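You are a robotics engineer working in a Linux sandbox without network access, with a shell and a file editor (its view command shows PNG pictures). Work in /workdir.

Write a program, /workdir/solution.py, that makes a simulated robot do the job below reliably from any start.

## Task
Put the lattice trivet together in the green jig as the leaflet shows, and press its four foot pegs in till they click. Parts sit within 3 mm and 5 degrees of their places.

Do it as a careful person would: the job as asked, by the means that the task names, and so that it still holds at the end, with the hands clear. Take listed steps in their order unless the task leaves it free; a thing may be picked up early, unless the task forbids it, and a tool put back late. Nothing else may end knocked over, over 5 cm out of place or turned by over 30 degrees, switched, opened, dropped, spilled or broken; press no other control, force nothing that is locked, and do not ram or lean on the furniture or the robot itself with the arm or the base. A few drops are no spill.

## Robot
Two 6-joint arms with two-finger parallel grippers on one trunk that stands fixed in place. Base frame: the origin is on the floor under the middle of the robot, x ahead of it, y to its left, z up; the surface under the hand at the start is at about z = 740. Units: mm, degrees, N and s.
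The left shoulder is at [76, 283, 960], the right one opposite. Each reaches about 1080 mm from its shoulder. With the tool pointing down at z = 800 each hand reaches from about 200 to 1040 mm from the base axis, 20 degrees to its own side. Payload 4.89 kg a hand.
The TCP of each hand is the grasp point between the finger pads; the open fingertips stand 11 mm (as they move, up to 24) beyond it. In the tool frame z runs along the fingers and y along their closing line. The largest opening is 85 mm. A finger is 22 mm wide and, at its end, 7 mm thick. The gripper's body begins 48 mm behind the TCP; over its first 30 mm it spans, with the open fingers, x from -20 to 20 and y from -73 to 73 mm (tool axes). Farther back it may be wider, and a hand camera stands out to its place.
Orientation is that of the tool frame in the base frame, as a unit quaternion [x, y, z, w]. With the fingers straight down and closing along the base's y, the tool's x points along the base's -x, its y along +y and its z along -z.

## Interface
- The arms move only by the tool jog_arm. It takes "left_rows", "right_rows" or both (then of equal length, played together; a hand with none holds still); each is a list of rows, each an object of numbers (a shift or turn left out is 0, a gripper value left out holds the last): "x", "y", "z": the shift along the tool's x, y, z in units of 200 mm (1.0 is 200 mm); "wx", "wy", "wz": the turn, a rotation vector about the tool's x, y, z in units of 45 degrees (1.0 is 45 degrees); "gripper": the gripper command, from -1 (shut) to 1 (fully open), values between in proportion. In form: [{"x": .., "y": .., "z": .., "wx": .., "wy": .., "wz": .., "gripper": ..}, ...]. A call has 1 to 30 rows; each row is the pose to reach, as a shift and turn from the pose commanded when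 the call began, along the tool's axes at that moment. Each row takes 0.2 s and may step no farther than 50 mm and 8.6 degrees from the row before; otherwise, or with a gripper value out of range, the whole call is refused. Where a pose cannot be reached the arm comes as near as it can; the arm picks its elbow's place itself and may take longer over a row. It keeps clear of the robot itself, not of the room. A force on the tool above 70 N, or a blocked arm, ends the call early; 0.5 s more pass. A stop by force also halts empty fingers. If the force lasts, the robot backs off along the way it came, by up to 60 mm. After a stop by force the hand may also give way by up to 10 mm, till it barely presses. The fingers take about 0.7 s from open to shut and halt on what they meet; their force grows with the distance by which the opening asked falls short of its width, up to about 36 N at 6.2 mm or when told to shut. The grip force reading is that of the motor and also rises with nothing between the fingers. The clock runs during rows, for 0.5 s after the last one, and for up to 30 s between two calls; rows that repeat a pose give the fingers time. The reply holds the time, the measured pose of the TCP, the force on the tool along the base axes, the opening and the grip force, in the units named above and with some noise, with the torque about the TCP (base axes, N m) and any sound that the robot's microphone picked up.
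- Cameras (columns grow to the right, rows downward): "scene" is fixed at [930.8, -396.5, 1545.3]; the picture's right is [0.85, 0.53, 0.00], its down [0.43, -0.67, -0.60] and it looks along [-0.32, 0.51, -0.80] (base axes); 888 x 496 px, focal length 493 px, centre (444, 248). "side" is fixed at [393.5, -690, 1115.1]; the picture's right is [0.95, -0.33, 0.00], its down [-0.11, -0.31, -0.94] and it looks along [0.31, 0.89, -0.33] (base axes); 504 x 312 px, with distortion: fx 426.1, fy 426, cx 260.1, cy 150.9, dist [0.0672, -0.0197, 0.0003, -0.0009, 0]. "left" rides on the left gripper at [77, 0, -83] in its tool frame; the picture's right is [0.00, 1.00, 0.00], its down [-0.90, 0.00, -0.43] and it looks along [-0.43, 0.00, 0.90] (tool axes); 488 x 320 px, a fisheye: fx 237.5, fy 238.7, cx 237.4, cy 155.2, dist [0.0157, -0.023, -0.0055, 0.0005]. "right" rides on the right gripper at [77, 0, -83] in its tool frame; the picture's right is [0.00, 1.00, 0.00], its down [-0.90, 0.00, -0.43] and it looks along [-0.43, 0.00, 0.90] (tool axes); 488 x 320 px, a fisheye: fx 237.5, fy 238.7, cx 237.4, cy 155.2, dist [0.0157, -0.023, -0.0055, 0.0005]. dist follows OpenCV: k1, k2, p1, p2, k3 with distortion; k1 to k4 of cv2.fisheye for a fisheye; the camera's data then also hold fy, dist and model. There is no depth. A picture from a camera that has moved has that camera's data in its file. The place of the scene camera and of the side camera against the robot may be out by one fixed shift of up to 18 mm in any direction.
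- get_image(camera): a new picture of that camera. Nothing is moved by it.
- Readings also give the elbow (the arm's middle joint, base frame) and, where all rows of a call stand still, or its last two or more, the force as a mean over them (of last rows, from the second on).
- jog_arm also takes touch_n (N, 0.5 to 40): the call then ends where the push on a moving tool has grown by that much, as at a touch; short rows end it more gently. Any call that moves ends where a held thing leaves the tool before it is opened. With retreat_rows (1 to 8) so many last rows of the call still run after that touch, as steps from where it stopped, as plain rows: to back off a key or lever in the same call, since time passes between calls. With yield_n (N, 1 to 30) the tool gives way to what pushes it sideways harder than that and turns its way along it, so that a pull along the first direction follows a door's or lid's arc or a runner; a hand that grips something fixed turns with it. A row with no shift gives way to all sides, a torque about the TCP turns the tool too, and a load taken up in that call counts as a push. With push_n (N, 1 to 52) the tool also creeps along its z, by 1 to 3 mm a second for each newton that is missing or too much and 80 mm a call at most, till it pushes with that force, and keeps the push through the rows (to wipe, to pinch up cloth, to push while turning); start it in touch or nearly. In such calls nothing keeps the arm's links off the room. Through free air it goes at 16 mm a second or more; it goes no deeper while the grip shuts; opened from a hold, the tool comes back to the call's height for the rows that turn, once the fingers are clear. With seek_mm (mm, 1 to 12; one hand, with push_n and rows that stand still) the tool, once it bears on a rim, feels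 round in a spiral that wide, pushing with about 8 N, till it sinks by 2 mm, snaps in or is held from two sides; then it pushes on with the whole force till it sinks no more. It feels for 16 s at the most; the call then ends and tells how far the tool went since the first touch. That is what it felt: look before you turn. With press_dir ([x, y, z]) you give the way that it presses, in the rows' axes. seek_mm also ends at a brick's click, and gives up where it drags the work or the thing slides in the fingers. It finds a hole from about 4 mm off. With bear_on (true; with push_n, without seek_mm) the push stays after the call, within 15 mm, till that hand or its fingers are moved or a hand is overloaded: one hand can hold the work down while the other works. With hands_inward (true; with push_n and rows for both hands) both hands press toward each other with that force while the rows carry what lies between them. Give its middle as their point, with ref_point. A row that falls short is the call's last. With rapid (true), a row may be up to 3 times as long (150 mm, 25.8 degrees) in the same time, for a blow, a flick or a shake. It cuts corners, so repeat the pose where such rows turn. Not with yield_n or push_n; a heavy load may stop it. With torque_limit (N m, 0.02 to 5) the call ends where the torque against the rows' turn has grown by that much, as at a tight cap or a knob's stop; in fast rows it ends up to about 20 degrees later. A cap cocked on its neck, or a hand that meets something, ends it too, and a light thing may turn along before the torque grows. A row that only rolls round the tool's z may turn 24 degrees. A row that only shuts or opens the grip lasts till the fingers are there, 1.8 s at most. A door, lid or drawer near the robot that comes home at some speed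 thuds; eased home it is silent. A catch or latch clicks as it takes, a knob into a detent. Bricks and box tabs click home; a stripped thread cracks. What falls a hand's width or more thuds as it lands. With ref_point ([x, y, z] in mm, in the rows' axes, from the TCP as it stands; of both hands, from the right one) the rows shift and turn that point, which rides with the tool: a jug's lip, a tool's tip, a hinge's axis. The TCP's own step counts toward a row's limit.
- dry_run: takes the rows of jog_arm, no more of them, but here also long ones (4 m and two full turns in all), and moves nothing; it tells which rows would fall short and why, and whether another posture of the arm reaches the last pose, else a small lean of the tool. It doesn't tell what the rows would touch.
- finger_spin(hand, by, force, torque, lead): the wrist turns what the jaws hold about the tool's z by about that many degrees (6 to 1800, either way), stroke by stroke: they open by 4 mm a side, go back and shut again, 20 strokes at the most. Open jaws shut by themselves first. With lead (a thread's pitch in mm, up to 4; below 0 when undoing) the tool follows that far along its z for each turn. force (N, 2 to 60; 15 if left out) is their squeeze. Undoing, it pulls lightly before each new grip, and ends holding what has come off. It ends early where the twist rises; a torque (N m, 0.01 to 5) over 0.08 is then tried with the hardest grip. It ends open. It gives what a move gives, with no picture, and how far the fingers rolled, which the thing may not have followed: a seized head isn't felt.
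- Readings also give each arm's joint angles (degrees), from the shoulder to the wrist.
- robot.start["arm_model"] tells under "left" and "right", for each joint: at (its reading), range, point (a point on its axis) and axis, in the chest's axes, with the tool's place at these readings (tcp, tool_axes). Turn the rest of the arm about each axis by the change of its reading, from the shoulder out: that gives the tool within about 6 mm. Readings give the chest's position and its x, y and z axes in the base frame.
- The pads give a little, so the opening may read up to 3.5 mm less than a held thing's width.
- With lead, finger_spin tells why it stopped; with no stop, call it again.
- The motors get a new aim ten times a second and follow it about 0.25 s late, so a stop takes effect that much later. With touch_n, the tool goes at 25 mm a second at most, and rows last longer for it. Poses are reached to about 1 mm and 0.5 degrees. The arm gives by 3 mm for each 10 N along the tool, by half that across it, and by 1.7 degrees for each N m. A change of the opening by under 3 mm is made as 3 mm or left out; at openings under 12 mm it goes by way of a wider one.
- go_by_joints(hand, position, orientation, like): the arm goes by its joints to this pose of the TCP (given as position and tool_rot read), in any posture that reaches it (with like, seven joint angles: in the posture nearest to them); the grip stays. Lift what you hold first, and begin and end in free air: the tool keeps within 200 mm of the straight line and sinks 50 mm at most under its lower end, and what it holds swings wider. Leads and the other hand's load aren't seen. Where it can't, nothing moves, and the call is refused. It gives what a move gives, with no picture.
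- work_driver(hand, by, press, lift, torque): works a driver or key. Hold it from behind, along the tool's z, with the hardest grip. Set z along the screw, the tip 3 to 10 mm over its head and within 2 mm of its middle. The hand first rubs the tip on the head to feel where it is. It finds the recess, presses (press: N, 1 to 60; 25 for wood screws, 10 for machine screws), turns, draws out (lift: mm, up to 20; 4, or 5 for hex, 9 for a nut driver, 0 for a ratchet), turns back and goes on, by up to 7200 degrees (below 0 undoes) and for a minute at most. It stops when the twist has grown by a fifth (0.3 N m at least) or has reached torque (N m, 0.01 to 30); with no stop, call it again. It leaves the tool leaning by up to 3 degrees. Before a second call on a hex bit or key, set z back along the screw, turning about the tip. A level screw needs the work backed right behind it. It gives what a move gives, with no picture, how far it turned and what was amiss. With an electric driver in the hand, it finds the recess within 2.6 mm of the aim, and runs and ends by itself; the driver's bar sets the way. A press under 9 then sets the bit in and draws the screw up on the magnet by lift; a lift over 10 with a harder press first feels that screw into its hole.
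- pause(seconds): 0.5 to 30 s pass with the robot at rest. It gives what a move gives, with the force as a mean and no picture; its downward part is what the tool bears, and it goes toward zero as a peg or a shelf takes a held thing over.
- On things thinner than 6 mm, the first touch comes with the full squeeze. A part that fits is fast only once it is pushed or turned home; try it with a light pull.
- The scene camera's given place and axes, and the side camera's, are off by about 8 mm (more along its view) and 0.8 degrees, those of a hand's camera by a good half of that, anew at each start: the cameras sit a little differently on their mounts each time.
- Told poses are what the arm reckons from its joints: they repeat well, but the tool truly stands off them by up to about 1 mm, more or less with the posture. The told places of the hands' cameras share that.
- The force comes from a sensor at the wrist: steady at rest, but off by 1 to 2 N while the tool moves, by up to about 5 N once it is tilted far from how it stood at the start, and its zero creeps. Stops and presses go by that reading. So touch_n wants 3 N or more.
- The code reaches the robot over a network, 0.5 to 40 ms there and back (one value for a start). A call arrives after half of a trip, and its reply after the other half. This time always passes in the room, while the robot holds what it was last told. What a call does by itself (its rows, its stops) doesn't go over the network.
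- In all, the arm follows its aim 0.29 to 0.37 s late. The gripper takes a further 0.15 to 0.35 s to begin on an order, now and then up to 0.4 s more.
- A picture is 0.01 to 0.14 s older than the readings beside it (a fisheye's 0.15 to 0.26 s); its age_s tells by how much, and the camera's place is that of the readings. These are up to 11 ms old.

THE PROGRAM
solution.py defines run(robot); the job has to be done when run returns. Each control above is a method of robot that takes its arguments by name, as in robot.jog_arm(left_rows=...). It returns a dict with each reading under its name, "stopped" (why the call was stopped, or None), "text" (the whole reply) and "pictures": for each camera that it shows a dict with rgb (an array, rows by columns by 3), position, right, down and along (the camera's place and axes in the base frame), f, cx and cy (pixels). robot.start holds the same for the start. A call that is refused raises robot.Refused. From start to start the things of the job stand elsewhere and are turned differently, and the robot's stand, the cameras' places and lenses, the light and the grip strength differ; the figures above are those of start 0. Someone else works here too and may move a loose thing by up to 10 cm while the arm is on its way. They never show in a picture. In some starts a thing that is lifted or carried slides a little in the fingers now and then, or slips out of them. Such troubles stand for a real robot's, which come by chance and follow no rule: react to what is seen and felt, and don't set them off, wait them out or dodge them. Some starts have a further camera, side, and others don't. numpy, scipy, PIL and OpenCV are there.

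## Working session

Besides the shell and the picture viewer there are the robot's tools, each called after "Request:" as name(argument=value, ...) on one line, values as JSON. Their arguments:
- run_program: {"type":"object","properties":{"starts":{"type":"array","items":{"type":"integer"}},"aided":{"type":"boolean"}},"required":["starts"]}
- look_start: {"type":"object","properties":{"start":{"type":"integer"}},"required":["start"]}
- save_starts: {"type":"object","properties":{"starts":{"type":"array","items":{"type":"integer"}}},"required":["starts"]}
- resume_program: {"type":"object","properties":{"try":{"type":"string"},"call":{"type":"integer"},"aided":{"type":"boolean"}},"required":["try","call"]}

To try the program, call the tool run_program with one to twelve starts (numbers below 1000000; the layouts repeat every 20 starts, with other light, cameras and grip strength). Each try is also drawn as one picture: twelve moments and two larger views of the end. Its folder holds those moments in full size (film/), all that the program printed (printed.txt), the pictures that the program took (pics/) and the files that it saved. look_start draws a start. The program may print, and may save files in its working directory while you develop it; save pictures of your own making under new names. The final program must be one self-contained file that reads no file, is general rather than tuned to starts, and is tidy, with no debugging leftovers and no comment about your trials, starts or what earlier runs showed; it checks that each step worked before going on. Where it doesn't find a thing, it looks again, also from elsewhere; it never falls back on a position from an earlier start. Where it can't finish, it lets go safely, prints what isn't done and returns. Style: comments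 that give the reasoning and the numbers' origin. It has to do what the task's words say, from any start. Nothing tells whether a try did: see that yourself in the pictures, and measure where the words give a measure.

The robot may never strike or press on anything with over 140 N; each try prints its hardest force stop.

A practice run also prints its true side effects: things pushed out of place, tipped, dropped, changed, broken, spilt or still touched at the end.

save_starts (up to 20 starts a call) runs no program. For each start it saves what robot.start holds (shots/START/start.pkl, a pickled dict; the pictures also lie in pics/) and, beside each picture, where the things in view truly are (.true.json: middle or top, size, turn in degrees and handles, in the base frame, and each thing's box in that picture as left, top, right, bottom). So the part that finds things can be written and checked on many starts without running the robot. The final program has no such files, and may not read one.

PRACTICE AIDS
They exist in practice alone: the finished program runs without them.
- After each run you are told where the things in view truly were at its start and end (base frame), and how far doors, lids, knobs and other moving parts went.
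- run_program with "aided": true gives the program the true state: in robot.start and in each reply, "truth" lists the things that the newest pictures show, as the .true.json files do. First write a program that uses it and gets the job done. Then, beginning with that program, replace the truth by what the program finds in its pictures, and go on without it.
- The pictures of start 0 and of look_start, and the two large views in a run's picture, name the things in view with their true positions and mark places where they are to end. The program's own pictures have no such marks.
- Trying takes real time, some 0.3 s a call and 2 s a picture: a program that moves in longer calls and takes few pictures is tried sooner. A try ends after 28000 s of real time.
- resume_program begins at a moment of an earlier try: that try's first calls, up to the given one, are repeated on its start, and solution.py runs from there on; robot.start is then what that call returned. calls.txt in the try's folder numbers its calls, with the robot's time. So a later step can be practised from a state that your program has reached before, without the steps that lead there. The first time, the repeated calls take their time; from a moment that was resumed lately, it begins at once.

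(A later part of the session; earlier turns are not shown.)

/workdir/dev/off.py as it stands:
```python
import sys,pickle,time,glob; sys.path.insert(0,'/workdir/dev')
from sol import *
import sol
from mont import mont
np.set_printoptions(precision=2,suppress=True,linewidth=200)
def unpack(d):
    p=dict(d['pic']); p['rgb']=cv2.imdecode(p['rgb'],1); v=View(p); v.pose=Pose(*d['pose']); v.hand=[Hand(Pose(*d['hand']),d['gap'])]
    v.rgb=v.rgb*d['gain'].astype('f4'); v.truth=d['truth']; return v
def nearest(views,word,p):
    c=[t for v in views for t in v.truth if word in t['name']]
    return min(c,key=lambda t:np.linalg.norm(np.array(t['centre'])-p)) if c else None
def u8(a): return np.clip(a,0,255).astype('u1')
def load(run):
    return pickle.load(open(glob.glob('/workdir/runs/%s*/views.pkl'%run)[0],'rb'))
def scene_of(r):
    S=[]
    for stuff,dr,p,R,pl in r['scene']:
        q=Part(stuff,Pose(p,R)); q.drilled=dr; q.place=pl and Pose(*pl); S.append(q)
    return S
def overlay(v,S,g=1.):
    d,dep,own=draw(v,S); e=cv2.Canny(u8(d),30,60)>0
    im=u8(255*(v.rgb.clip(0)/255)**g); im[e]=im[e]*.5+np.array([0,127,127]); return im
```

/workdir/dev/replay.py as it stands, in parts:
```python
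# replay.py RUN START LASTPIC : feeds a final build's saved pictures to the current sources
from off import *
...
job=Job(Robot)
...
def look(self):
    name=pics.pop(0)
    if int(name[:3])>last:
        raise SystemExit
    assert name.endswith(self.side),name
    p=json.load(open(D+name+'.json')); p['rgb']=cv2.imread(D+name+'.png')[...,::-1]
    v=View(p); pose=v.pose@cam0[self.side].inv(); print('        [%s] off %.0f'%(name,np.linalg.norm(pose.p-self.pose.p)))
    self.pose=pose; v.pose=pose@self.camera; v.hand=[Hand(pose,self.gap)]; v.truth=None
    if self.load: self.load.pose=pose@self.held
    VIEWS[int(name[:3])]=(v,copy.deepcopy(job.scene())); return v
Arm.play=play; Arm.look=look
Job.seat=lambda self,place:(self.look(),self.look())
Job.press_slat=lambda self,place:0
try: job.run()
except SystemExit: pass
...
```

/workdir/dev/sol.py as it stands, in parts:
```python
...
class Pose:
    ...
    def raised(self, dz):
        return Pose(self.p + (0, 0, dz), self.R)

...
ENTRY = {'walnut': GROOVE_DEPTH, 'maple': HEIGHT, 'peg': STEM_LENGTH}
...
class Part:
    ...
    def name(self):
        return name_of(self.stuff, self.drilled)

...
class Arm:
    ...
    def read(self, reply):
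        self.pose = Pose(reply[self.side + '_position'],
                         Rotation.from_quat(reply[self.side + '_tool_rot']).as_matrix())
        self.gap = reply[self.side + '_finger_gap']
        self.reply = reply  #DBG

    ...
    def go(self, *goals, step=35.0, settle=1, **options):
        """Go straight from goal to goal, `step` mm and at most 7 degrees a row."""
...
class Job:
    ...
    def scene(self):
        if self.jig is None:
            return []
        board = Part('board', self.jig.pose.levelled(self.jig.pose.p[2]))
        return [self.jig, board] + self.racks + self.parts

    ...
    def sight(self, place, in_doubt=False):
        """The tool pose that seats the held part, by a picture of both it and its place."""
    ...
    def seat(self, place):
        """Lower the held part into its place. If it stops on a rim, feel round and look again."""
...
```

Request:
run_program(starts=[232,233,234,235,236,237,238,239,240,241,242,243], aided=false)

```text
start 232: the program ran to its end; ended at 854 s after 404 calls; force stops 0; side effects: none; picture: runs/034_start232/film.png
truly, at the start (base frame, mm): drilled walnut slat middle [746.0, 365.0, 769.0], turned -88.0 degrees; drilled maple slat middle [802.0, -125.0, 769.0], turned -92.0 degrees; plain walnut slat middle [690.0, 365.0, 769.0], turned -89.0 degrees; plain maple slat middle [858.0, -125.0, 769.0], turned -91.0 degrees; plain walnut slat middle [858.0, 365.0, 769.0], turned -91.0 degrees; plain maple slat middle [746.0, -125.0, 769.0], turned -89.0 degrees; drilled walnut slat middle [802.0, 365.0, 769.0], turned -92.0 degrees; drilled maple slat middle [690.0, -125.0, 769.0], turned -88.0 degrees; foot peg middle [908.0, 195.0, 774.0], turned -90.0 degrees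; foot peg middle [908.0, 145.0, 774.0], turned -90.0 degrees; foot peg middle [908.0, 95.0, 774.0], turned -90.0 degrees; foot peg middle [908.0, 45.0, 774.0], turned -90.0 degrees; trivet jig middle [753.0, 120.0, 766.0], turned -90.0 degrees; trivet kit board middle [795.0, 120.0, 757.0], turned -90.0 degrees
truly, at the end (base frame, mm): drilled walnut slat middle [823.0, 119.0, 778.0], turned -90.0 degrees; drilled maple slat middle [754.0, 188.0, 777.0], turned -180.0 degrees; plain walnut slat middle [731.0, 119.0, 777.0], turned -90.0 degrees; plain maple slat middle [754.0, 96.0, 777.0], turned -180.0 degrees; plain walnut slat middle [777.0, 119.0, 777.0], turned -90.0 degrees; plain maple slat middle [754.0, 142.0, 777.0], turned 180.0 degrees; drilled walnut slat middle [685.0, 119.0, 778.0], turned -90.0 degrees; drilled maple slat middle [754.0, 50.0, 777.0], turned 0.0 degrees; foot peg middle [823.0, 188.0, 785.0], turned -90.0 degrees; foot peg middle [685.0, 188.0, 785.0], turned -90.0 degrees; foot peg middle [685.0, 50.0, 785.0], turned -82.0 degrees; foot peg middle [823.0, 50.0, 785.0], turned -91.0 degrees; oak drawer pull middle [505.0, -590.0, 754.0], turned 87.0 degrees; walnut candle block middle [585.0, -600.0, 754.0], turned 98.0 degrees; beech door wedge middle [670.0, -590.0, 754.0], turned 94.0 degrees
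the drilled walnut slat is not where it was; trying again
the drilled maple slat has to be laid down and taken anew; trying again
the foot peg slipped out of the fingers; trying again
The trivet is together and its four pegs are home.

start 233: the program ran to its end; ended at 814 s after 393 calls; force stops 0; side effects: none; picture: runs/034_start233/film.png
truly, at the start (base frame, mm): drilled walnut slat middle [746.0, 365.0, 769.0], turned -88.0 degrees; drilled maple slat middle [802.0, -125.0, 769.0], turned -92.0 degrees; plain walnut slat middle [690.0, 365.0, 769.0], turned -89.0 degrees; plain maple slat middle [858.0, -125.0, 769.0], turned -91.0 degrees; plain walnut slat middle [858.0, 365.0, 769.0], turned -91.0 degrees; plain maple slat middle [746.0, -125.0, 769.0], turned -89.0 degrees; drilled walnut slat middle [802.0, 365.0, 769.0], turned -92.0 degrees; drilled maple slat middle [690.0, -125.0, 769.0], turned -88.0 degrees; foot peg middle [908.0, 195.0, 774.0], turned -90.0 degrees; foot peg middle [908.0, 145.0, 774.0], turned -90.0 degrees; foot peg middle [908.0, 95.0, 774.0], turned -90.0 degrees; foot peg middle [908.0, 45.0, 774.0], turned -90.0 degrees; trivet jig middle [753.0, 120.0, 766.0], turned -90.0 degrees; trivet kit board middle [795.0, 120.0, 757.0], turned -90.0 degrees
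truly, at the end (base frame, mm): drilled walnut slat middle [685.0, 122.0, 778.0], turned -90.0 degrees; drilled maple slat middle [754.0, 190.0, 777.0], turned 180.0 degrees; plain walnut slat middle [731.0, 121.0, 777.0], turned -90.0 degrees; plain maple slat middle [754.0, 98.0, 777.0], turned 180.0 degrees; plain walnut slat middle [777.0, 121.0, 777.0], turned -90.0 degrees; plain maple slat middle [754.0, 144.0, 777.0], turned 0.0 degrees; drilled walnut slat middle [823.0, 121.0, 778.0], turned -90.0 degrees; drilled maple slat middle [754.0, 52.0, 777.0], turned 0.0 degrees; foot peg middle [823.0, 190.0, 785.0], turned -90.0 degrees; foot peg middle [685.0, 191.0, 785.0], turned -91.0 degrees; foot peg middle [685.0, 53.0, 785.0], turned -90.0 degrees; foot peg middle [823.0, 52.0, 785.0], turned -91.0 degrees; oak drawer pull middle [505.0, -590.0, 754.0], turned 87.0 degrees; walnut candle block middle [585.0, -600.0, 754.0], turned 98.0 degrees; beech door wedge middle [670.0, -590.0, 754.0], turned 94.0 degrees
the plain maple slat is 10 mm off its seat; trying again
The trivet is together and its four pegs are home.

start 234: the program ran to its end; ended at 599 s after 323 calls; force stops 0; side effects: none; picture: runs/034_start234/film.png
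truly, at the start (base frame, mm): drilled walnut slat middle [646.0, 215.0, 769.0], turned -88.0 degrees; drilled maple slat middle [702.0, -275.0, 769.0], turned -92.0 degrees; plain walnut slat middle [590.0, 215.0, 769.0], turned -89.0 degrees; plain maple slat middle [758.0, -275.0, 769.0], turned -91.0 degrees; plain walnut slat middle [758.0, 215.0, 769.0], turned -91.0 degrees; plain maple slat middle [646.0, -275.0, 769.0], turned -89.0 degrees; drilled walnut slat middle [702.0, 215.0, 769.0], turned -92.0 degrees; drilled maple slat middle [590.0, -275.0, 769.0], turned -88.0 degrees; foot peg middle [808.0, 45.0, 774.0], turned -90.0 degrees; foot peg middle [808.0, -5.0, 774.0], turned -90.0 degrees; foot peg middle [808.0, -55.0, 774.0], turned -90.0 degrees; foot peg middle [808.0, -105.0, 774.0], turned -90.0 degrees; trivet jig middle [653.0, -30.0, 766.0], turned -90.0 degrees; trivet kit board middle [695.0, -30.0, 757.0], turned -90.0 degrees
truly, at the end (base frame, mm): drilled walnut slat middle [585.0, -29.0, 778.0], turned -90.0 degrees; drilled maple slat middle [654.0, 40.0, 777.0], turned -180.0 degrees; plain walnut slat middle [631.0, -29.0, 777.0], turned -90.0 degrees; plain maple slat middle [654.0, -52.0, 777.0], turned -180.0 degrees; plain walnut slat middle [677.0, -29.0, 777.0], turned -90.0 degrees; plain maple slat middle [654.0, -6.0, 777.0], turned 0.0 degrees; drilled walnut slat middle [723.0, -29.0, 778.0], turned -90.0 degrees; drilled maple slat middle [654.0, -98.0, 777.0], turned 0.0 degrees; foot peg middle [723.0, 40.0, 785.0], turned -90.0 degrees; foot peg middle [585.0, -98.0, 785.0], turned -91.0 degrees; foot peg middle [585.0, 40.0, 785.0], turned -90.0 degrees; foot peg middle [723.0, -98.0, 785.0], turned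 -90.0 degrees; oak drawer pull middle [405.0, -740.0, 754.0], turned 87.0 degrees; walnut candle block middle [485.0, -750.0, 754.0], turned 98.0 degrees; beech door wedge middle [570.0, -740.0, 754.0], turned 94.0 degrees
The trivet is together and its four pegs are home.

start 235: the program ran to its end; ended at 674 s after 343 calls; force stops 0; side effects: none; picture: runs/034_start235/film.png
truly, at the start (base frame, mm): drilled walnut slat middle [596.0, 265.0, 769.0], turned -88.0 degrees; drilled maple slat middle [652.0, -225.0, 769.0], turned -92.0 degrees; plain walnut slat middle [540.0, 265.0, 769.0], turned -89.0 degrees; plain maple slat middle [708.0, -225.0, 769.0], turned -91.0 degrees; plain walnut slat middle [708.0, 265.0, 769.0], turned -91.0 degrees; plain maple slat middle [596.0, -225.0, 769.0], turned -89.0 degrees; drilled walnut slat middle [652.0, 265.0, 769.0], turned -92.0 degrees; drilled maple slat middle [540.0, -225.0, 769.0], turned -88.0 degrees; foot peg middle [758.0, 95.0, 774.0], turned -90.0 degrees; foot peg middle [758.0, 45.0, 774.0], turned -90.0 degrees; foot peg middle [758.0, -5.0, 774.0], turned -90.0 degrees; foot peg middle [758.0, -55.0, 774.0], turned -90.0 degrees; trivet jig middle [603.0, 20.0, 766.0], turned -90.0 degrees; trivet kit board middle [645.0, 20.0, 757.0], turned -90.0 degrees
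truly, at the end (base frame, mm): drilled walnut slat middle [673.0, 20.0, 778.0], turned -90.0 degrees; drilled maple slat middle [604.0, 89.0, 777.0], turned -180.0 degrees; plain walnut slat middle [581.0, 20.0, 777.0], turned -90.0 degrees; plain maple slat middle [604.0, -3.0, 777.0], turned -180.0 degrees; plain walnut slat middle [627.0, 20.0, 777.0], turned -90.0 degrees; plain maple slat middle [604.0, 43.0, 777.0], turned 0.0 degrees; drilled walnut slat middle [535.0, 19.0, 778.0], turned -90.0 degrees; drilled maple slat middle [604.0, -49.0, 777.0], turned 0.0 degrees; foot peg middle [673.0, 89.0, 785.0], turned -90.0 degrees; foot peg middle [535.0, 88.0, 785.0], turned -91.0 degrees; foot peg middle [535.0, -50.0, 785.0], turned -90.0 degrees; foot peg middle [673.0, -49.0, 785.0], turned -90.0 degrees; walnut candle block middle [435.0, -700.0, 754.0], turned 98.0 degrees; oak drawer pull middle [355.0, -690.0, 754.0], turned 87.0 degrees; beech door wedge middle [520.0, -690.0, 754.0], turned 94.0 degrees
the drilled walnut slat is not where it was; trying again
The trivet is together and its four pegs are home.

start 236: the program ran to its end; ended at 919 s after 421 calls; force stops 0; side effects: none; picture: runs/034_start236/film.png
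truly, at the start (base frame, mm): drilled walnut slat middle [646.0, 265.0, 769.0], turned -88.0 degrees; drilled maple slat middle [702.0, -225.0, 769.0], turned -92.0 degrees; plain walnut slat middle [590.0, 265.0, 769.0], turned -89.0 degrees; plain maple slat middle [758.0, -225.0, 769.0], turned -91.0 degrees; plain walnut slat middle [758.0, 265.0, 769.0], turned -91.0 degrees; plain maple slat middle [646.0, -225.0, 769.0], turned -89.0 degrees; drilled walnut slat middle [702.0, 265.0, 769.0], turned -92.0 degrees; drilled maple slat middle [590.0, -225.0, 769.0], turned -88.0 degrees; foot peg middle [808.0, 95.0, 774.0], turned -90.0 degrees; foot peg middle [808.0, 45.0, 774.0], turned -90.0 degrees; foot peg middle [808.0, -5.0, 774.0], turned -90.0 degrees; foot peg middle [808.0, -55.0, 774.0], turned -90.0 degrees; trivet jig middle [653.0, 20.0, 766.0], turned -90.0 degrees; trivet kit board middle [695.0, 20.0, 757.0], turned -90.0 degrees
truly, at the end (base frame, mm): drilled walnut slat middle [585.0, 20.0, 778.0], turned -90.0 degrees; drilled maple slat middle [654.0, 90.0, 777.0], turned -180.0 degrees; plain walnut slat middle [631.0, 21.0, 777.0], turned -90.0 degrees; plain maple slat middle [654.0, -2.0, 777.0], turned 0.0 degrees; plain walnut slat middle [677.0, 21.0, 777.0], turned -90.0 degrees; plain maple slat middle [654.0, 44.0, 777.0], turned 0.0 degrees; drilled walnut slat middle [723.0, 21.0, 778.0], turned -90.0 degrees; drilled maple slat middle [655.0, -48.0, 777.0], turned 0.0 degrees; foot peg middle [723.0, 90.0, 785.0], turned -90.0 degrees; foot peg middle [585.0, 89.0, 785.0], turned -90.0 degrees; foot peg middle [585.0, -48.0, 785.0], turned -90.0 degrees; foot peg middle [723.0, -48.0, 785.0], turned -89.0 degrees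; oak drawer pull middle [405.0, -690.0, 754.0], turned 87.0 degrees; walnut candle block middle [485.0, -700.0, 754.0], turned 98.0 degrees; beech door wedge middle [570.0, -690.0, 754.0], turned 94.0 degrees
the plain maple slat has slid too far in the fingers; trying again
the plain maple slat has slid too far in the fingers; trying again
the plain maple slat is not where it was; trying again
the plain maple slat has slid too far in the fingers; trying again
The trivet is together and its four pegs are home.

start 237: the program ran to its end; ended at 673 s after 342 calls; force stops 0; side effects: none; picture: runs/034_start237/film.png
truly, at the start (base frame, mm): drilled walnut slat middle [646.0, 315.0, 769.0], turned -88.0 degrees; drilled maple slat middle [702.0, -175.0, 769.0], turned -92.0 degrees; plain walnut slat middle [590.0, 315.0, 769.0], turned -89.0 degrees; plain maple slat middle [758.0, -175.0, 769.0], turned -91.0 degrees; plain walnut slat middle [758.0, 315.0, 769.0], turned -91.0 degrees; plain maple slat middle [646.0, -175.0, 769.0], turned -89.0 degrees; drilled walnut slat middle [702.0, 315.0, 769.0], turned -92.0 degrees; drilled maple slat middle [590.0, -175.0, 769.0], turned -88.0 degrees; foot peg middle [808.0, 145.0, 774.0], turned -90.0 degrees; foot peg middle [808.0, 95.0, 774.0], turned -90.0 degrees; foot peg middle [808.0, 45.0, 774.0], turned -90.0 degrees; foot peg middle [808.0, -5.0, 774.0], turned -90.0 degrees; trivet jig middle [653.0, 70.0, 766.0], turned -90.0 degrees; trivet kit board middle [695.0, 70.0, 757.0], turned -90.0 degrees
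truly, at the end (base frame, mm): drilled walnut slat middle [585.0, 70.0, 778.0], turned -90.0 degrees; drilled maple slat middle [654.0, 139.0, 777.0], turned -180.0 degrees; plain walnut slat middle [631.0, 70.0, 777.0], turned -90.0 degrees; plain maple slat middle [654.0, 47.0, 777.0], turned -180.0 degrees; plain walnut slat middle [677.0, 70.0, 777.0], turned -90.0 degrees; plain maple slat middle [654.0, 93.0, 777.0], turned -180.0 degrees; drilled walnut slat middle [723.0, 70.0, 778.0], turned -90.0 degrees; drilled maple slat middle [654.0, 1.0, 777.0], turned 0.0 degrees; foot peg middle [723.0, 139.0, 785.0], turned -90.0 degrees; foot peg middle [585.0, 139.0, 785.0], turned -90.0 degrees; foot peg middle [585.0, 1.0, 785.0], turned -91.0 degrees; foot peg middle [723.0, 1.0, 785.0], turned -90.0 degrees; oak drawer pull middle [405.0, -640.0, 754.0], turned 87.0 degrees; walnut candle block middle [485.0, -650.0, 754.0], turned 98.0 degrees; beech door wedge middle [570.0, -640.0, 754.0], turned 94.0 degrees; trivet jig middle [654.0, 70.0, 766.0], turned -90.0 degrees
the plain walnut slat is not where it was; trying again
The trivet is together and its four pegs are home.

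start 238: the program ran to its end; ended at 591 s after 323 calls; force stops 0; side effects: none; picture: runs/034_start238/film.png
truly, at the start (base frame, mm): drilled walnut slat middle [596.0, 215.0, 769.0], turned -88.0 degrees; drilled maple slat middle [652.0, -275.0, 769.0], turned -92.0 degrees; plain walnut slat middle [540.0, 215.0, 769.0], turned -89.0 degrees; plain maple slat middle [708.0, -275.0, 769.0], turned -91.0 degrees; plain walnut slat middle [708.0, 215.0, 769.0], turned -91.0 degrees; plain maple slat middle [596.0, -275.0, 769.0], turned -89.0 degrees; drilled walnut slat middle [652.0, 215.0, 769.0], turned -92.0 degrees; drilled maple slat middle [540.0, -275.0, 769.0], turned -88.0 degrees; foot peg middle [758.0, 45.0, 774.0], turned -90.0 degrees; foot peg middle [758.0, -5.0, 774.0], turned -90.0 degrees; foot peg middle [758.0, -55.0, 774.0], turned -90.0 degrees; foot peg middle [758.0, -105.0, 774.0], turned -90.0 degrees; trivet jig middle [603.0, -30.0, 766.0], turned -90.0 degrees; trivet kit board middle [645.0, -30.0, 757.0], turned -90.0 degrees
truly, at the end (base frame, mm): drilled walnut slat middle [535.0, -29.0, 778.0], turned -90.0 degrees; drilled maple slat middle [604.0, 39.0, 777.0], turned 180.0 degrees; plain walnut slat middle [581.0, -30.0, 777.0], turned -90.0 degrees; plain maple slat middle [604.0, -53.0, 777.0], turned 180.0 degrees; plain walnut slat middle [627.0, -30.0, 777.0], turned -90.0 degrees; plain maple slat middle [604.0, -7.0, 777.0], turned 0.0 degrees; drilled walnut slat middle [673.0, -30.0, 778.0], turned -90.0 degrees; drilled maple slat middle [604.0, -99.0, 777.0], turned 0.0 degrees; foot peg middle [673.0, 39.0, 785.0], turned -90.0 degrees; foot peg middle [535.0, -98.0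, 785.0], turned -89.0 degrees; foot peg middle [535.0, 40.0, 785.0], turned -90.0 degrees; foot peg middle [673.0, -99.0, 785.0], turned -91.0 degrees; oak drawer pull middle [355.0, -740.0, 754.0], turned 87.0 degrees; walnut candle block middle [435.0, -750.0, 754.0], turned 98.0 degrees; beech door wedge middle [520.0, -740.0, 754.0], turned 94.0 degrees
The trivet is together and its four pegs are home.

start 239: the program ran to its end; ended at 611 s after 322 calls; force stops 0; side effects: none; picture: runs/034_start239/film.png
truly, at the start (base frame, mm): drilled walnut slat middle [646.0, 265.0, 769.0], turned -88.0 degrees; drilled maple slat middle [702.0, -225.0, 769.0], turned -92.0 degrees; plain walnut slat middle [590.0, 265.0, 769.0], turned -89.0 degrees; plain maple slat middle [758.0, -225.0, 769.0], turned -91.0 degrees; plain walnut slat middle [758.0, 265.0, 769.0], turned -91.0 degrees; plain maple slat middle [646.0, -225.0, 769.0], turned -89.0 degrees; drilled walnut slat middle [702.0, 265.0, 769.0], turned -92.0 degrees; drilled maple slat middle [590.0, -225.0, 769.0], turned -88.0 degrees; foot peg middle [808.0, 95.0, 774.0], turned -90.0 degrees; foot peg middle [808.0, 45.0, 774.0], turned -90.0 degrees; foot peg middle [808.0, -5.0, 774.0], turned -90.0 degrees; foot peg middle [808.0, -55.0, 774.0], turned -90.0 degrees; trivet jig middle [653.0, 20.0, 766.0], turned -90.0 degrees; trivet kit board middle [695.0, 20.0, 757.0], turned -90.0 degrees
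truly, at the end (base frame, mm): drilled walnut slat middle [584.0, 20.0, 778.0], turned -90.0 degrees; drilled maple slat middle [653.0, 89.0, 777.0], turned -180.0 degrees; plain walnut slat middle [630.0, 21.0, 777.0], turned -90.0 degrees; plain maple slat middle [653.0, -3.0, 777.0], turned -180.0 degrees; plain walnut slat middle [676.0, 21.0, 777.0], turned -90.0 degrees; plain maple slat middle [653.0, 44.0, 777.0], turned 0.0 degrees; drilled walnut slat middle [723.0, 20.0, 778.0], turned -90.0 degrees; drilled maple slat middle [654.0, -49.0, 777.0], turned 0.0 degrees; foot peg middle [722.0, 89.0, 785.0], turned -90.0 degrees; foot peg middle [584.0, 89.0, 785.0], turned -90.0 degrees; foot peg middle [585.0, -49.0, 785.0], turned -90.0 degrees; foot peg middle [723.0, -49.0, 785.0], turned -90.0 degrees; oak drawer pull middle [405.0, -690.0, 754.0], turned 87.0 degrees; walnut candle block middle [485.0, -700.0, 754.0], turned 98.0 degrees; beech door wedge middle [570.0, -690.0, 754.0], turned 94.0 degrees
The trivet is together and its four pegs are home.

start 240: the program ran to its end; ended at 601 s after 322 calls; force stops 0; side effects: none; picture: runs/034_start240/film.png
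truly, at the start (base frame, mm): drilled walnut slat middle [646.0, 315.0, 769.0], turned -88.0 degrees; drilled maple slat middle [702.0, -175.0, 769.0], turned -92.0 degrees; plain walnut slat middle [590.0, 315.0, 769.0], turned -89.0 degrees; plain maple slat middle [758.0, -175.0, 769.0], turned -91.0 degrees; plain walnut slat middle [758.0, 315.0, 769.0], turned -91.0 degrees; plain maple slat middle [646.0, -175.0, 769.0], turned -89.0 degrees; drilled walnut slat middle [702.0, 315.0, 769.0], turned -92.0 degrees; drilled maple slat middle [590.0, -175.0, 769.0], turned -88.0 degrees; foot peg middle [808.0, 145.0, 774.0], turned -90.0 degrees; foot peg middle [808.0, 95.0, 774.0], turned -90.0 degrees; foot peg middle [808.0, 45.0, 774.0], turned -90.0 degrees; foot peg middle [808.0, -5.0, 774.0], turned -90.0 degrees; trivet jig middle [653.0, 70.0, 766.0], turned -90.0 degrees; trivet kit board middle [695.0, 70.0, 757.0], turned -90.0 degrees
truly, at the end (base frame, mm): drilled walnut slat middle [585.0, 70.0, 778.0], turned -90.0 degrees; drilled maple slat middle [654.0, 139.0, 777.0], turned 180.0 degrees; plain walnut slat middle [631.0, 70.0, 777.0], turned -90.0 degrees; plain maple slat middle [654.0, 47.0, 777.0], turned 180.0 degrees; plain walnut slat middle [677.0, 70.0, 777.0], turned -90.0 degrees; plain maple slat middle [654.0, 93.0, 777.0], turned 0.0 degrees; drilled walnut slat middle [723.0, 70.0, 778.0], turned -90.0 degrees; drilled maple slat middle [655.0, 1.0, 777.0], turned 0.0 degrees; foot peg middle [723.0, 139.0, 785.0], turned -89.0 degrees; foot peg middle [585.0, 139.0, 785.0], turned -90.0 degrees; foot peg middle [585.0, 1.0, 785.0], turned -89.0 degrees; foot peg middle [723.0, 1.0, 785.0], turned -91.0 degrees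; oak drawer pull middle [405.0, -640.0, 754.0], turned 87.0 degrees; walnut candle block middle [485.0, -650.0, 754.0], turned 98.0 degrees; beech door wedge middle [570.0, -640.0, 754.0], turned 94.0 degrees; trivet jig middle [654.0, 70.0, 766.0], turned -90.0 degrees
The trivet is together and its four pegs are home.

start 241: the program ran to its end; ended at 616 s after 323 calls; force stops 0; side effects: none; picture: runs/034_start241/film.png
truly, at the start (base frame, mm): drilled walnut slat middle [646.0, 265.0, 769.0], turned -88.0 degrees; drilled maple slat middle [702.0, -225.0, 769.0], turned -92.0 degrees; plain walnut slat middle [590.0, 265.0, 769.0], turned -89.0 degrees; plain maple slat middle [758.0, -225.0, 769.0], turned -91.0 degrees; plain walnut slat middle [758.0, 265.0, 769.0], turned -91.0 degrees; plain maple slat middle [646.0, -225.0, 769.0], turned -89.0 degrees; drilled walnut slat middle [702.0, 265.0, 769.0], turned -92.0 degrees; drilled maple slat middle [590.0, -225.0, 769.0], turned -88.0 degrees; foot peg middle [808.0, 95.0, 774.0], turned -90.0 degrees; foot peg middle [808.0, 45.0, 774.0], turned -90.0 degrees; foot peg middle [808.0, -5.0, 774.0], turned -90.0 degrees; foot peg middle [808.0, -55.0, 774.0], turned -90.0 degrees; trivet jig middle [653.0, 20.0, 766.0], turned -90.0 degrees; trivet kit board middle [695.0, 20.0, 757.0], turned -90.0 degrees
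truly, at the end (base frame, mm): drilled walnut slat middle [585.0, 20.0, 778.0], turned -90.0 degrees; drilled maple slat middle [654.0, 89.0, 777.0], turned 180.0 degrees; plain walnut slat middle [631.0, 20.0, 777.0], turned -90.0 degrees; plain maple slat middle [654.0, -3.0, 777.0], turned 180.0 degrees; plain walnut slat middle [677.0, 20.0, 777.0], turned -90.0 degrees; plain maple slat middle [654.0, 43.0, 777.0], turned 0.0 degrees; drilled walnut slat middle [723.0, 20.0, 778.0], turned -90.0 degrees; drilled maple slat middle [654.0, -49.0, 777.0], turned 0.0 degrees; foot peg middle [723.0, 89.0, 785.0], turned -90.0 degrees; foot peg middle [585.0, 89.0, 785.0], turned -90.0 degrees; foot peg middle [585.0, -49.0, 785.0], turned -90.0 degrees; foot peg middle [723.0, -49.0, 785.0], turned -90.0 degrees; oak drawer pull middle [405.0, -690.0, 754.0], turned 87.0 degrees; walnut candle block middle [485.0, -700.0, 754.0], turned 98.0 degrees; beech door wedge middle [570.0, -690.0, 754.0], turned 94.0 degrees
The trivet is together and its four pegs are home.

start 242: the program ran to its end; ended at 620 s after 322 calls; force stops 0; side effects: none; picture: runs/034_start242/film.png
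truly, at the start (base frame, mm): drilled walnut slat middle [646.0, 315.0, 769.0], turned -88.0 degrees; drilled maple slat middle [702.0, -175.0, 769.0], turned -92.0 degrees; plain walnut slat middle [590.0, 315.0, 769.0], turned -89.0 degrees; plain maple slat middle [758.0, -175.0, 769.0], turned -91.0 degrees; plain walnut slat middle [758.0, 315.0, 769.0], turned -91.0 degrees; plain maple slat middle [646.0, -175.0, 769.0], turned -89.0 degrees; drilled walnut slat middle [702.0, 315.0, 769.0], turned -92.0 degrees; drilled maple slat middle [590.0, -175.0, 769.0], turned -88.0 degrees; foot peg middle [808.0, 145.0, 774.0], turned -90.0 degrees; foot peg middle [808.0, 95.0, 774.0], turned -90.0 degrees; foot peg middle [808.0, 45.0, 774.0], turned -90.0 degrees; foot peg middle [808.0, -5.0, 774.0], turned -90.0 degrees; trivet jig middle [653.0, 70.0, 766.0], turned -90.0 degrees; trivet kit board middle [695.0, 70.0, 757.0], turned -90.0 degrees
truly, at the end (base frame, mm): drilled walnut slat middle [585.0, 70.0, 778.0], turned -90.0 degrees; drilled maple slat middle [654.0, 139.0, 777.0], turned -180.0 degrees; plain walnut slat middle [631.0, 70.0, 777.0], turned -90.0 degrees; plain maple slat middle [654.0, 47.0, 777.0], turned -180.0 degrees; plain walnut slat middle [677.0, 70.0, 777.0], turned -90.0 degrees; plain maple slat middle [654.0, 93.0, 777.0], turned 0.0 degrees; drilled walnut slat middle [723.0, 70.0, 778.0], turned -90.0 degrees; drilled maple slat middle [654.0, 1.0, 777.0], turned 0.0 degrees; foot peg middle [723.0, 139.0, 785.0], turned -90.0 degrees; foot peg middle [585.0, 139.0, 785.0], turned -90.0 degrees; foot peg middle [585.0, 1.0, 785.0], turned -90.0 degrees; foot peg middle [723.0, 1.0, 785.0], turned -90.0 degrees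; oak drawer pull middle [405.0, -640.0, 754.0], turned 87.0 degrees; walnut candle block middle [485.0, -650.0, 754.0], turned 98.0 degrees; beech door wedge middle [570.0, -640.0, 754.0], turned 94.0 degrees; trivet jig middle [654.0, 70.0, 766.0], turned -90.0 degrees
The trivet is together and its four pegs are home.

start 243: the program ran to its end; ended at 607 s after 324 calls; force stops 0; side effects: none; picture: runs/034_start243/film.png
truly, at the start (base frame, mm): drilled walnut slat middle [696.0, 265.0, 769.0], turned -88.0 degrees; drilled maple slat middle [752.0, -225.0, 769.0], turned -92.0 degrees; plain walnut slat middle [640.0, 265.0, 769.0], turned -89.0 degrees; plain maple slat middle [808.0, -225.0, 769.0], turned -91.0 degrees; plain walnut slat middle [808.0, 265.0, 769.0], turned -91.0 degrees; plain maple slat middle [696.0, -225.0, 769.0], turned -89.0 degrees; drilled walnut slat middle [752.0, 265.0, 769.0], turned -92.0 degrees; drilled maple slat middle [640.0, -225.0, 769.0], turned -88.0 degrees; foot peg middle [858.0, 95.0, 774.0], turned -90.0 degrees; foot peg middle [858.0, 45.0, 774.0], turned -90.0 degrees; foot peg middle [858.0, -5.0, 774.0], turned -90.0 degrees; foot peg middle [858.0, -55.0, 774.0], turned -90.0 degrees; trivet jig middle [703.0, 20.0, 766.0], turned -90.0 degrees; trivet kit board middle [745.0, 20.0, 757.0], turned -90.0 degrees
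truly, at the end (base frame, mm): drilled walnut slat middle [635.0, 20.0, 778.0], turned -90.0 degrees; drilled maple slat middle [704.0, 89.0, 777.0], turned 180.0 degrees; plain walnut slat middle [681.0, 20.0, 777.0], turned -90.0 degrees; plain maple slat middle [704.0, -3.0, 777.0], turned 180.0 degrees; plain walnut slat middle [727.0, 20.0, 777.0], turned -90.0 degrees; plain maple slat middle [704.0, 43.0, 777.0], turned 0.0 degrees; drilled walnut slat middle [773.0, 20.0, 778.0], turned -90.0 degrees; drilled maple slat middle [704.0, -49.0, 777.0], turned 0.0 degrees; foot peg middle [773.0, 89.0, 785.0], turned -90.0 degrees; foot peg middle [635.0, -49.0, 785.0], turned -90.0 degrees; foot peg middle [635.0, 89.0, 785.0], turned -90.0 degrees; foot peg middle [773.0, -49.0, 785.0], turned -90.0 degrees; oak drawer pull middle [455.0, -690.0, 754.0], turned 87.0 degrees; walnut candle block middle [535.0, -700.0, 754.0], turned 98.0 degrees; beech door wedge middle [620.0, -690.0, 754.0], turned 94.0 degrees
The trivet is together and its four pegs are home.
```

```bash
cd /workdir/runs/034_start236; ls pics/*.png | sed 's/.*\///;s/.png//' | sed -n 34,84p | tr '\n' ' '; echo; ls ../034_start233/pics/*.png | sed 's/.*\///;s/.png//' | sed -n 34,62p | tr '\n' ' '
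```

```text
164_right 171_right 173_right 194_right 200_right 202_right 211_right 213_right 216_right 218_right 220_right 223_right 229_right 231_right 240_right 242_right 244_right 247_right 249_right 252_right 255_right 257_right 259_right 261_right 263_right 267_right 269_right 271_right 274_right 280_right 289_right 291_right 293_right 295_right 297_right 300_right 306_right 308_right 328_right 335_right 337_right 355_right 361_right 363_right 381_right 386_right 388_right 402_right 407_right 409_right 422_left 
162_left 169_left 171_left 191_right 197_right 199_right 209_right 218_right 254_left 256_left 258_left 260_left 262_left 266_left 268_left 270_left 273_left 278_left 280_left 298_right 305_right 307_right 324_right 330_right 332_right 350_left 356_left 358_left 371_left 
```

View /workdir/runs/034_start236/film.png

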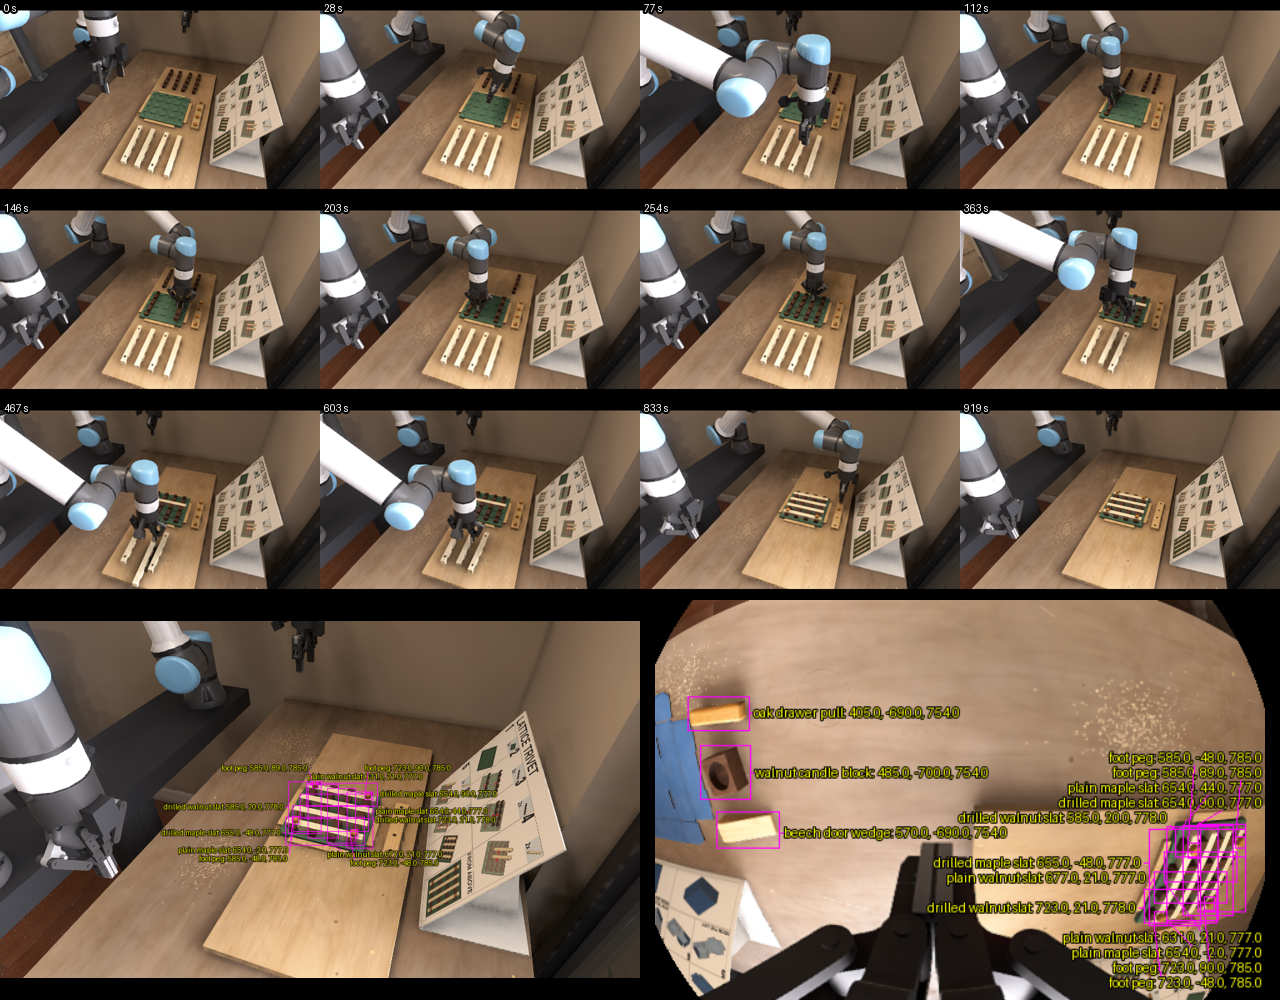

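```bash
cd /workdir/runs; python3 - <<'E'
import cv2,numpy as np,glob
ims=[]
for d,ids in (('034_start236','194 200 202 223 229 231 274 280 306'),('034_start233','191 197 199 209 218 254 273')):
  for i in ids.split():
    im=cv2.imread(glob.glob(d+'/pics/'+i+'_*.png')[0]); cv2.putText(im,d[-3:]+':'+i,(5,15),0,.6,(0,255,255),2); ims.append(im)
cv2.imwrite('/tmp/a.png',np.vstack([np.hstack(ims[k:k+4]) for k in range(0,16,4)]))
E
```

```text
(no output)
```

View /tmp/a.png

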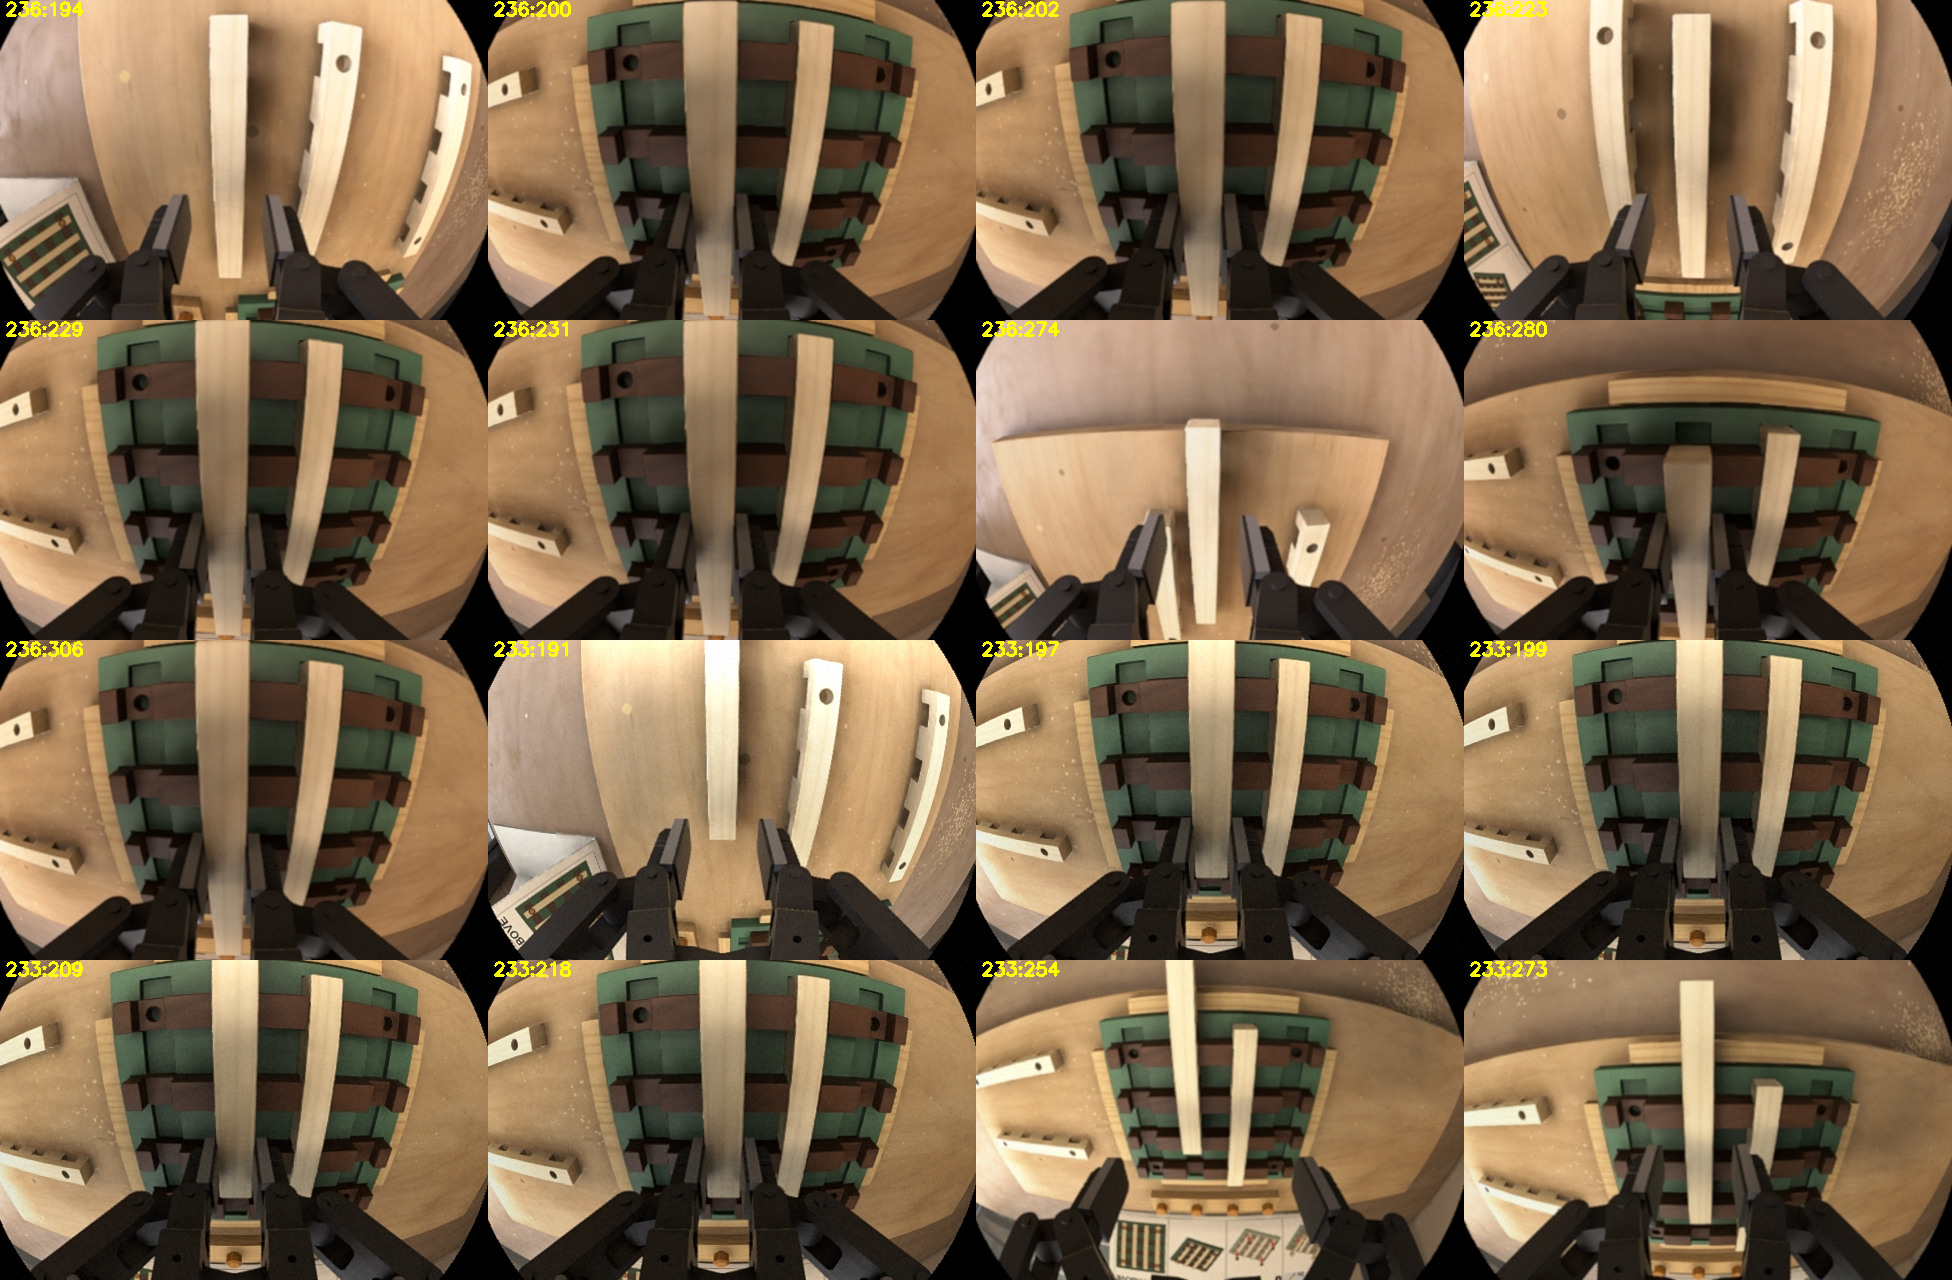

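Request:
save_starts(starts=[236,233])

```text
shots/236: start.pkl, pics/000_scene.true.json, pics/000_right.true.json, pics/000_left.true.json, pics/000_side.true.json
shots/233: start.pkl, pics/000_scene.true.json, pics/000_right.true.json, pics/000_left.true.json, pics/000_side.true.json
```

```bash
cd /workdir/dev; python3 - <<'E'
s=open('replay.py').read()
s=s.replace("Job.seat=lambda self,place:(self.look(),self.look())","""def seat(self,place):
    tool=self.sight(place); self.arm.go(tool.raised(ENTRY[self.arm.load.stuff]+6)); tool=self.sight(place); self.arm.go(tool)
Job.seat=seat""").replace("Job.press_slat=lambda self,place:0","Job.press_slat=lambda self,place:0\nJob.press_peg=lambda self,peg,place:0")
s=s.replace("VIEWS[int(name[:3])]=(v,copy.deepcopy(job.scene()))","VIEWS[int(name[:3])]=(v,copy.deepcopy(job.scene()),pose,self.held,self.plumb)")
open('replay.py','w').write(s)
E
OMP_NUM_THREADS=1 python3 replay.py 034 236 232 2>&1 | grep -v "locate\|route" | cut -c1-200 | tail -n 42; cp /tmp/replay.pkl /tmp/replay236.pkl
```

```text
== plain maple slat [ 0. 23.] time 0.0
        [164_right] off 2
    pick 1401/2286 right [-89.08  -0.    -0.  ] [ 0.  0. 22.] 36 moved [ 0.24  0.28 -0.   -0.    0.   -0.06] 1.00 @[  -9. -244.   -3.] tilt 0
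    grip 18.0 [ 0. -0. 22.] force 0.0
        [171_right] off 2
      jig [-0.19  1.44 -0.11 -0.03 -0.01 -0.14] 0.86
      load 1 [-1.09  0.47 -0.  ] [-0.01 -0.   -0.  ] 1.00 @[-2. 23. 35.] tilt 0 gap 18
        [173_right] off 1
      jig [-0.07  0.09 -0.08 -0.03  0.06  0.01] 0.85
      load 1 [-1.02 -0.01 -0.  ] [-0.   -0.    0.01] 1.00 @[-2. 23. 30.] tilt 0 gap 18
== plain maple slat [  0. -23.] time 0.0
        [194_right] off 1
    pick 1228/2295 right [89.35  0.    0.  ] [ 0.  0. 22.] 36 moved [-0.58 -0.21  0.   -0.    0.   -0.14] 1.00 @[ 104. -245.   -3.] tilt 0
    grip 18.0 [-0. -0. 22.] force 0.0
        [200_right] off 1
      jig [ 0.34  1.1  -0.07  0.07 -0.05 -0.09] 0.89
      load 1 [-1.56  0.42 -0.  ] [-0. -0. -0.] 1.00 @[ -2. -24.  35.] tilt 0 gap 18
        [202_right] off 1
      jig [ 0.23  0.03 -0.25  0.05  0.1  -0.05] 0.89
      load 1 [-1.55  0.02 -0.  ] [ 0.01 -0.    0.04] 1.00 @[ -1. -23.  31.] tilt 0 gap 18
the plain maple slat has slid too far in the fingers; trying again
    put down [-89.9   -0.05  -0.11] [   2. -230.   -3.]
        [211_right] off 0
      jig [-0.31 -0.36 -0.24  0.02  0.03  0.04] 0.93
        [213_right] off 60
        [216_right] off 0
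        [218_right] off 1
        [220_right] off 1
    spots [('0.98', array([   4., -234.,    5.])), ('0.15', array([ 188., -226.,   11.])), ('0.15', array([ 164., -228.,   42.])), ('0.14', array([ 124., -418.,  -13.]))]
    identify maple 0.66 1711/3228 @[   2. -232.   -3.] tilt 2 roll -2 0.008546582261479148
== plain maple slat [  0. -23.] time 0.0
        [223_right] off 1
    pick 1285/2289 right [89.93 -0.   -0.  ] [ 0.  0. 22.] 36 moved [-0.12  0.19 -0.    0.   -0.   -0.1 ] 1.00 @[   2. -232.   -3.] tilt 0
    grip 18.0 [ 0. -0. 22.] force 0.0
        [229_right] off 0
      jig [ 0.16  0.2  -0.1   0.05  0.01 -0.02] 0.88
      load 1 [-1.59  0.41 -0.  ] [ 0.   -0.   -0.04] 1.00 @[ -1. -23.  35.] tilt 0 gap 18
        [231_right] off 0
      jig [ 0.09  0.07 -0.24  0.09  0.05  0.02] 0.87
      load 1 [-1.63  0.01 -0.  ] [ 0.01 -0.    0.01] 1.00 @[ -1. -23.  32.] tilt 0 gap 18
the plain maple slat has slid too far in the fingers; trying again
    put down [-89.8   -0.09  -0.07] [   2. -230.   -3.]
```

```bash
cd /workdir/dev; OMP_NUM_THREADS=1 python3 replay.py 034 233 200 2>&1 | grep -v "locate\|route" | cut -c1-200 | tail -n 10; cp /tmp/replay.pkl /tmp/replay233.pkl
```

```text
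        [191_right] off 3
    pick 791/2422 right [89.18  0.    0.  ] [ 0.  0. 22.] 36 moved [-0.    0.66 -0.   -0.    0.   -0.07] 0.73 @[ 104. -246.   -3.] tilt 0
    grip 18.0 [ 0. -0. 22.] force 0.0
        [197_right] off 4
      jig [-0.28 -0.8   0.18 -0.2   0.04 -0.11] 0.86
      load 1 [-0.01 -0.94 -0.  ] [ 0.02 -0.   -0.28] 0.99 @[  1. -21.  38.] tilt 0 gap 18
        [199_right] off 3
      jig [ 0.1  -0.08  0.08 -0.23  0.14 -0.02] 0.86
      load 1 [-0.13 -0.01 -0.  ] [ 0.   -0.   -0.01] 0.89 @[  2. -22.  33.] tilt 0 gap 18
== drilled maple slat [ 0. 69.] time 0.0
```

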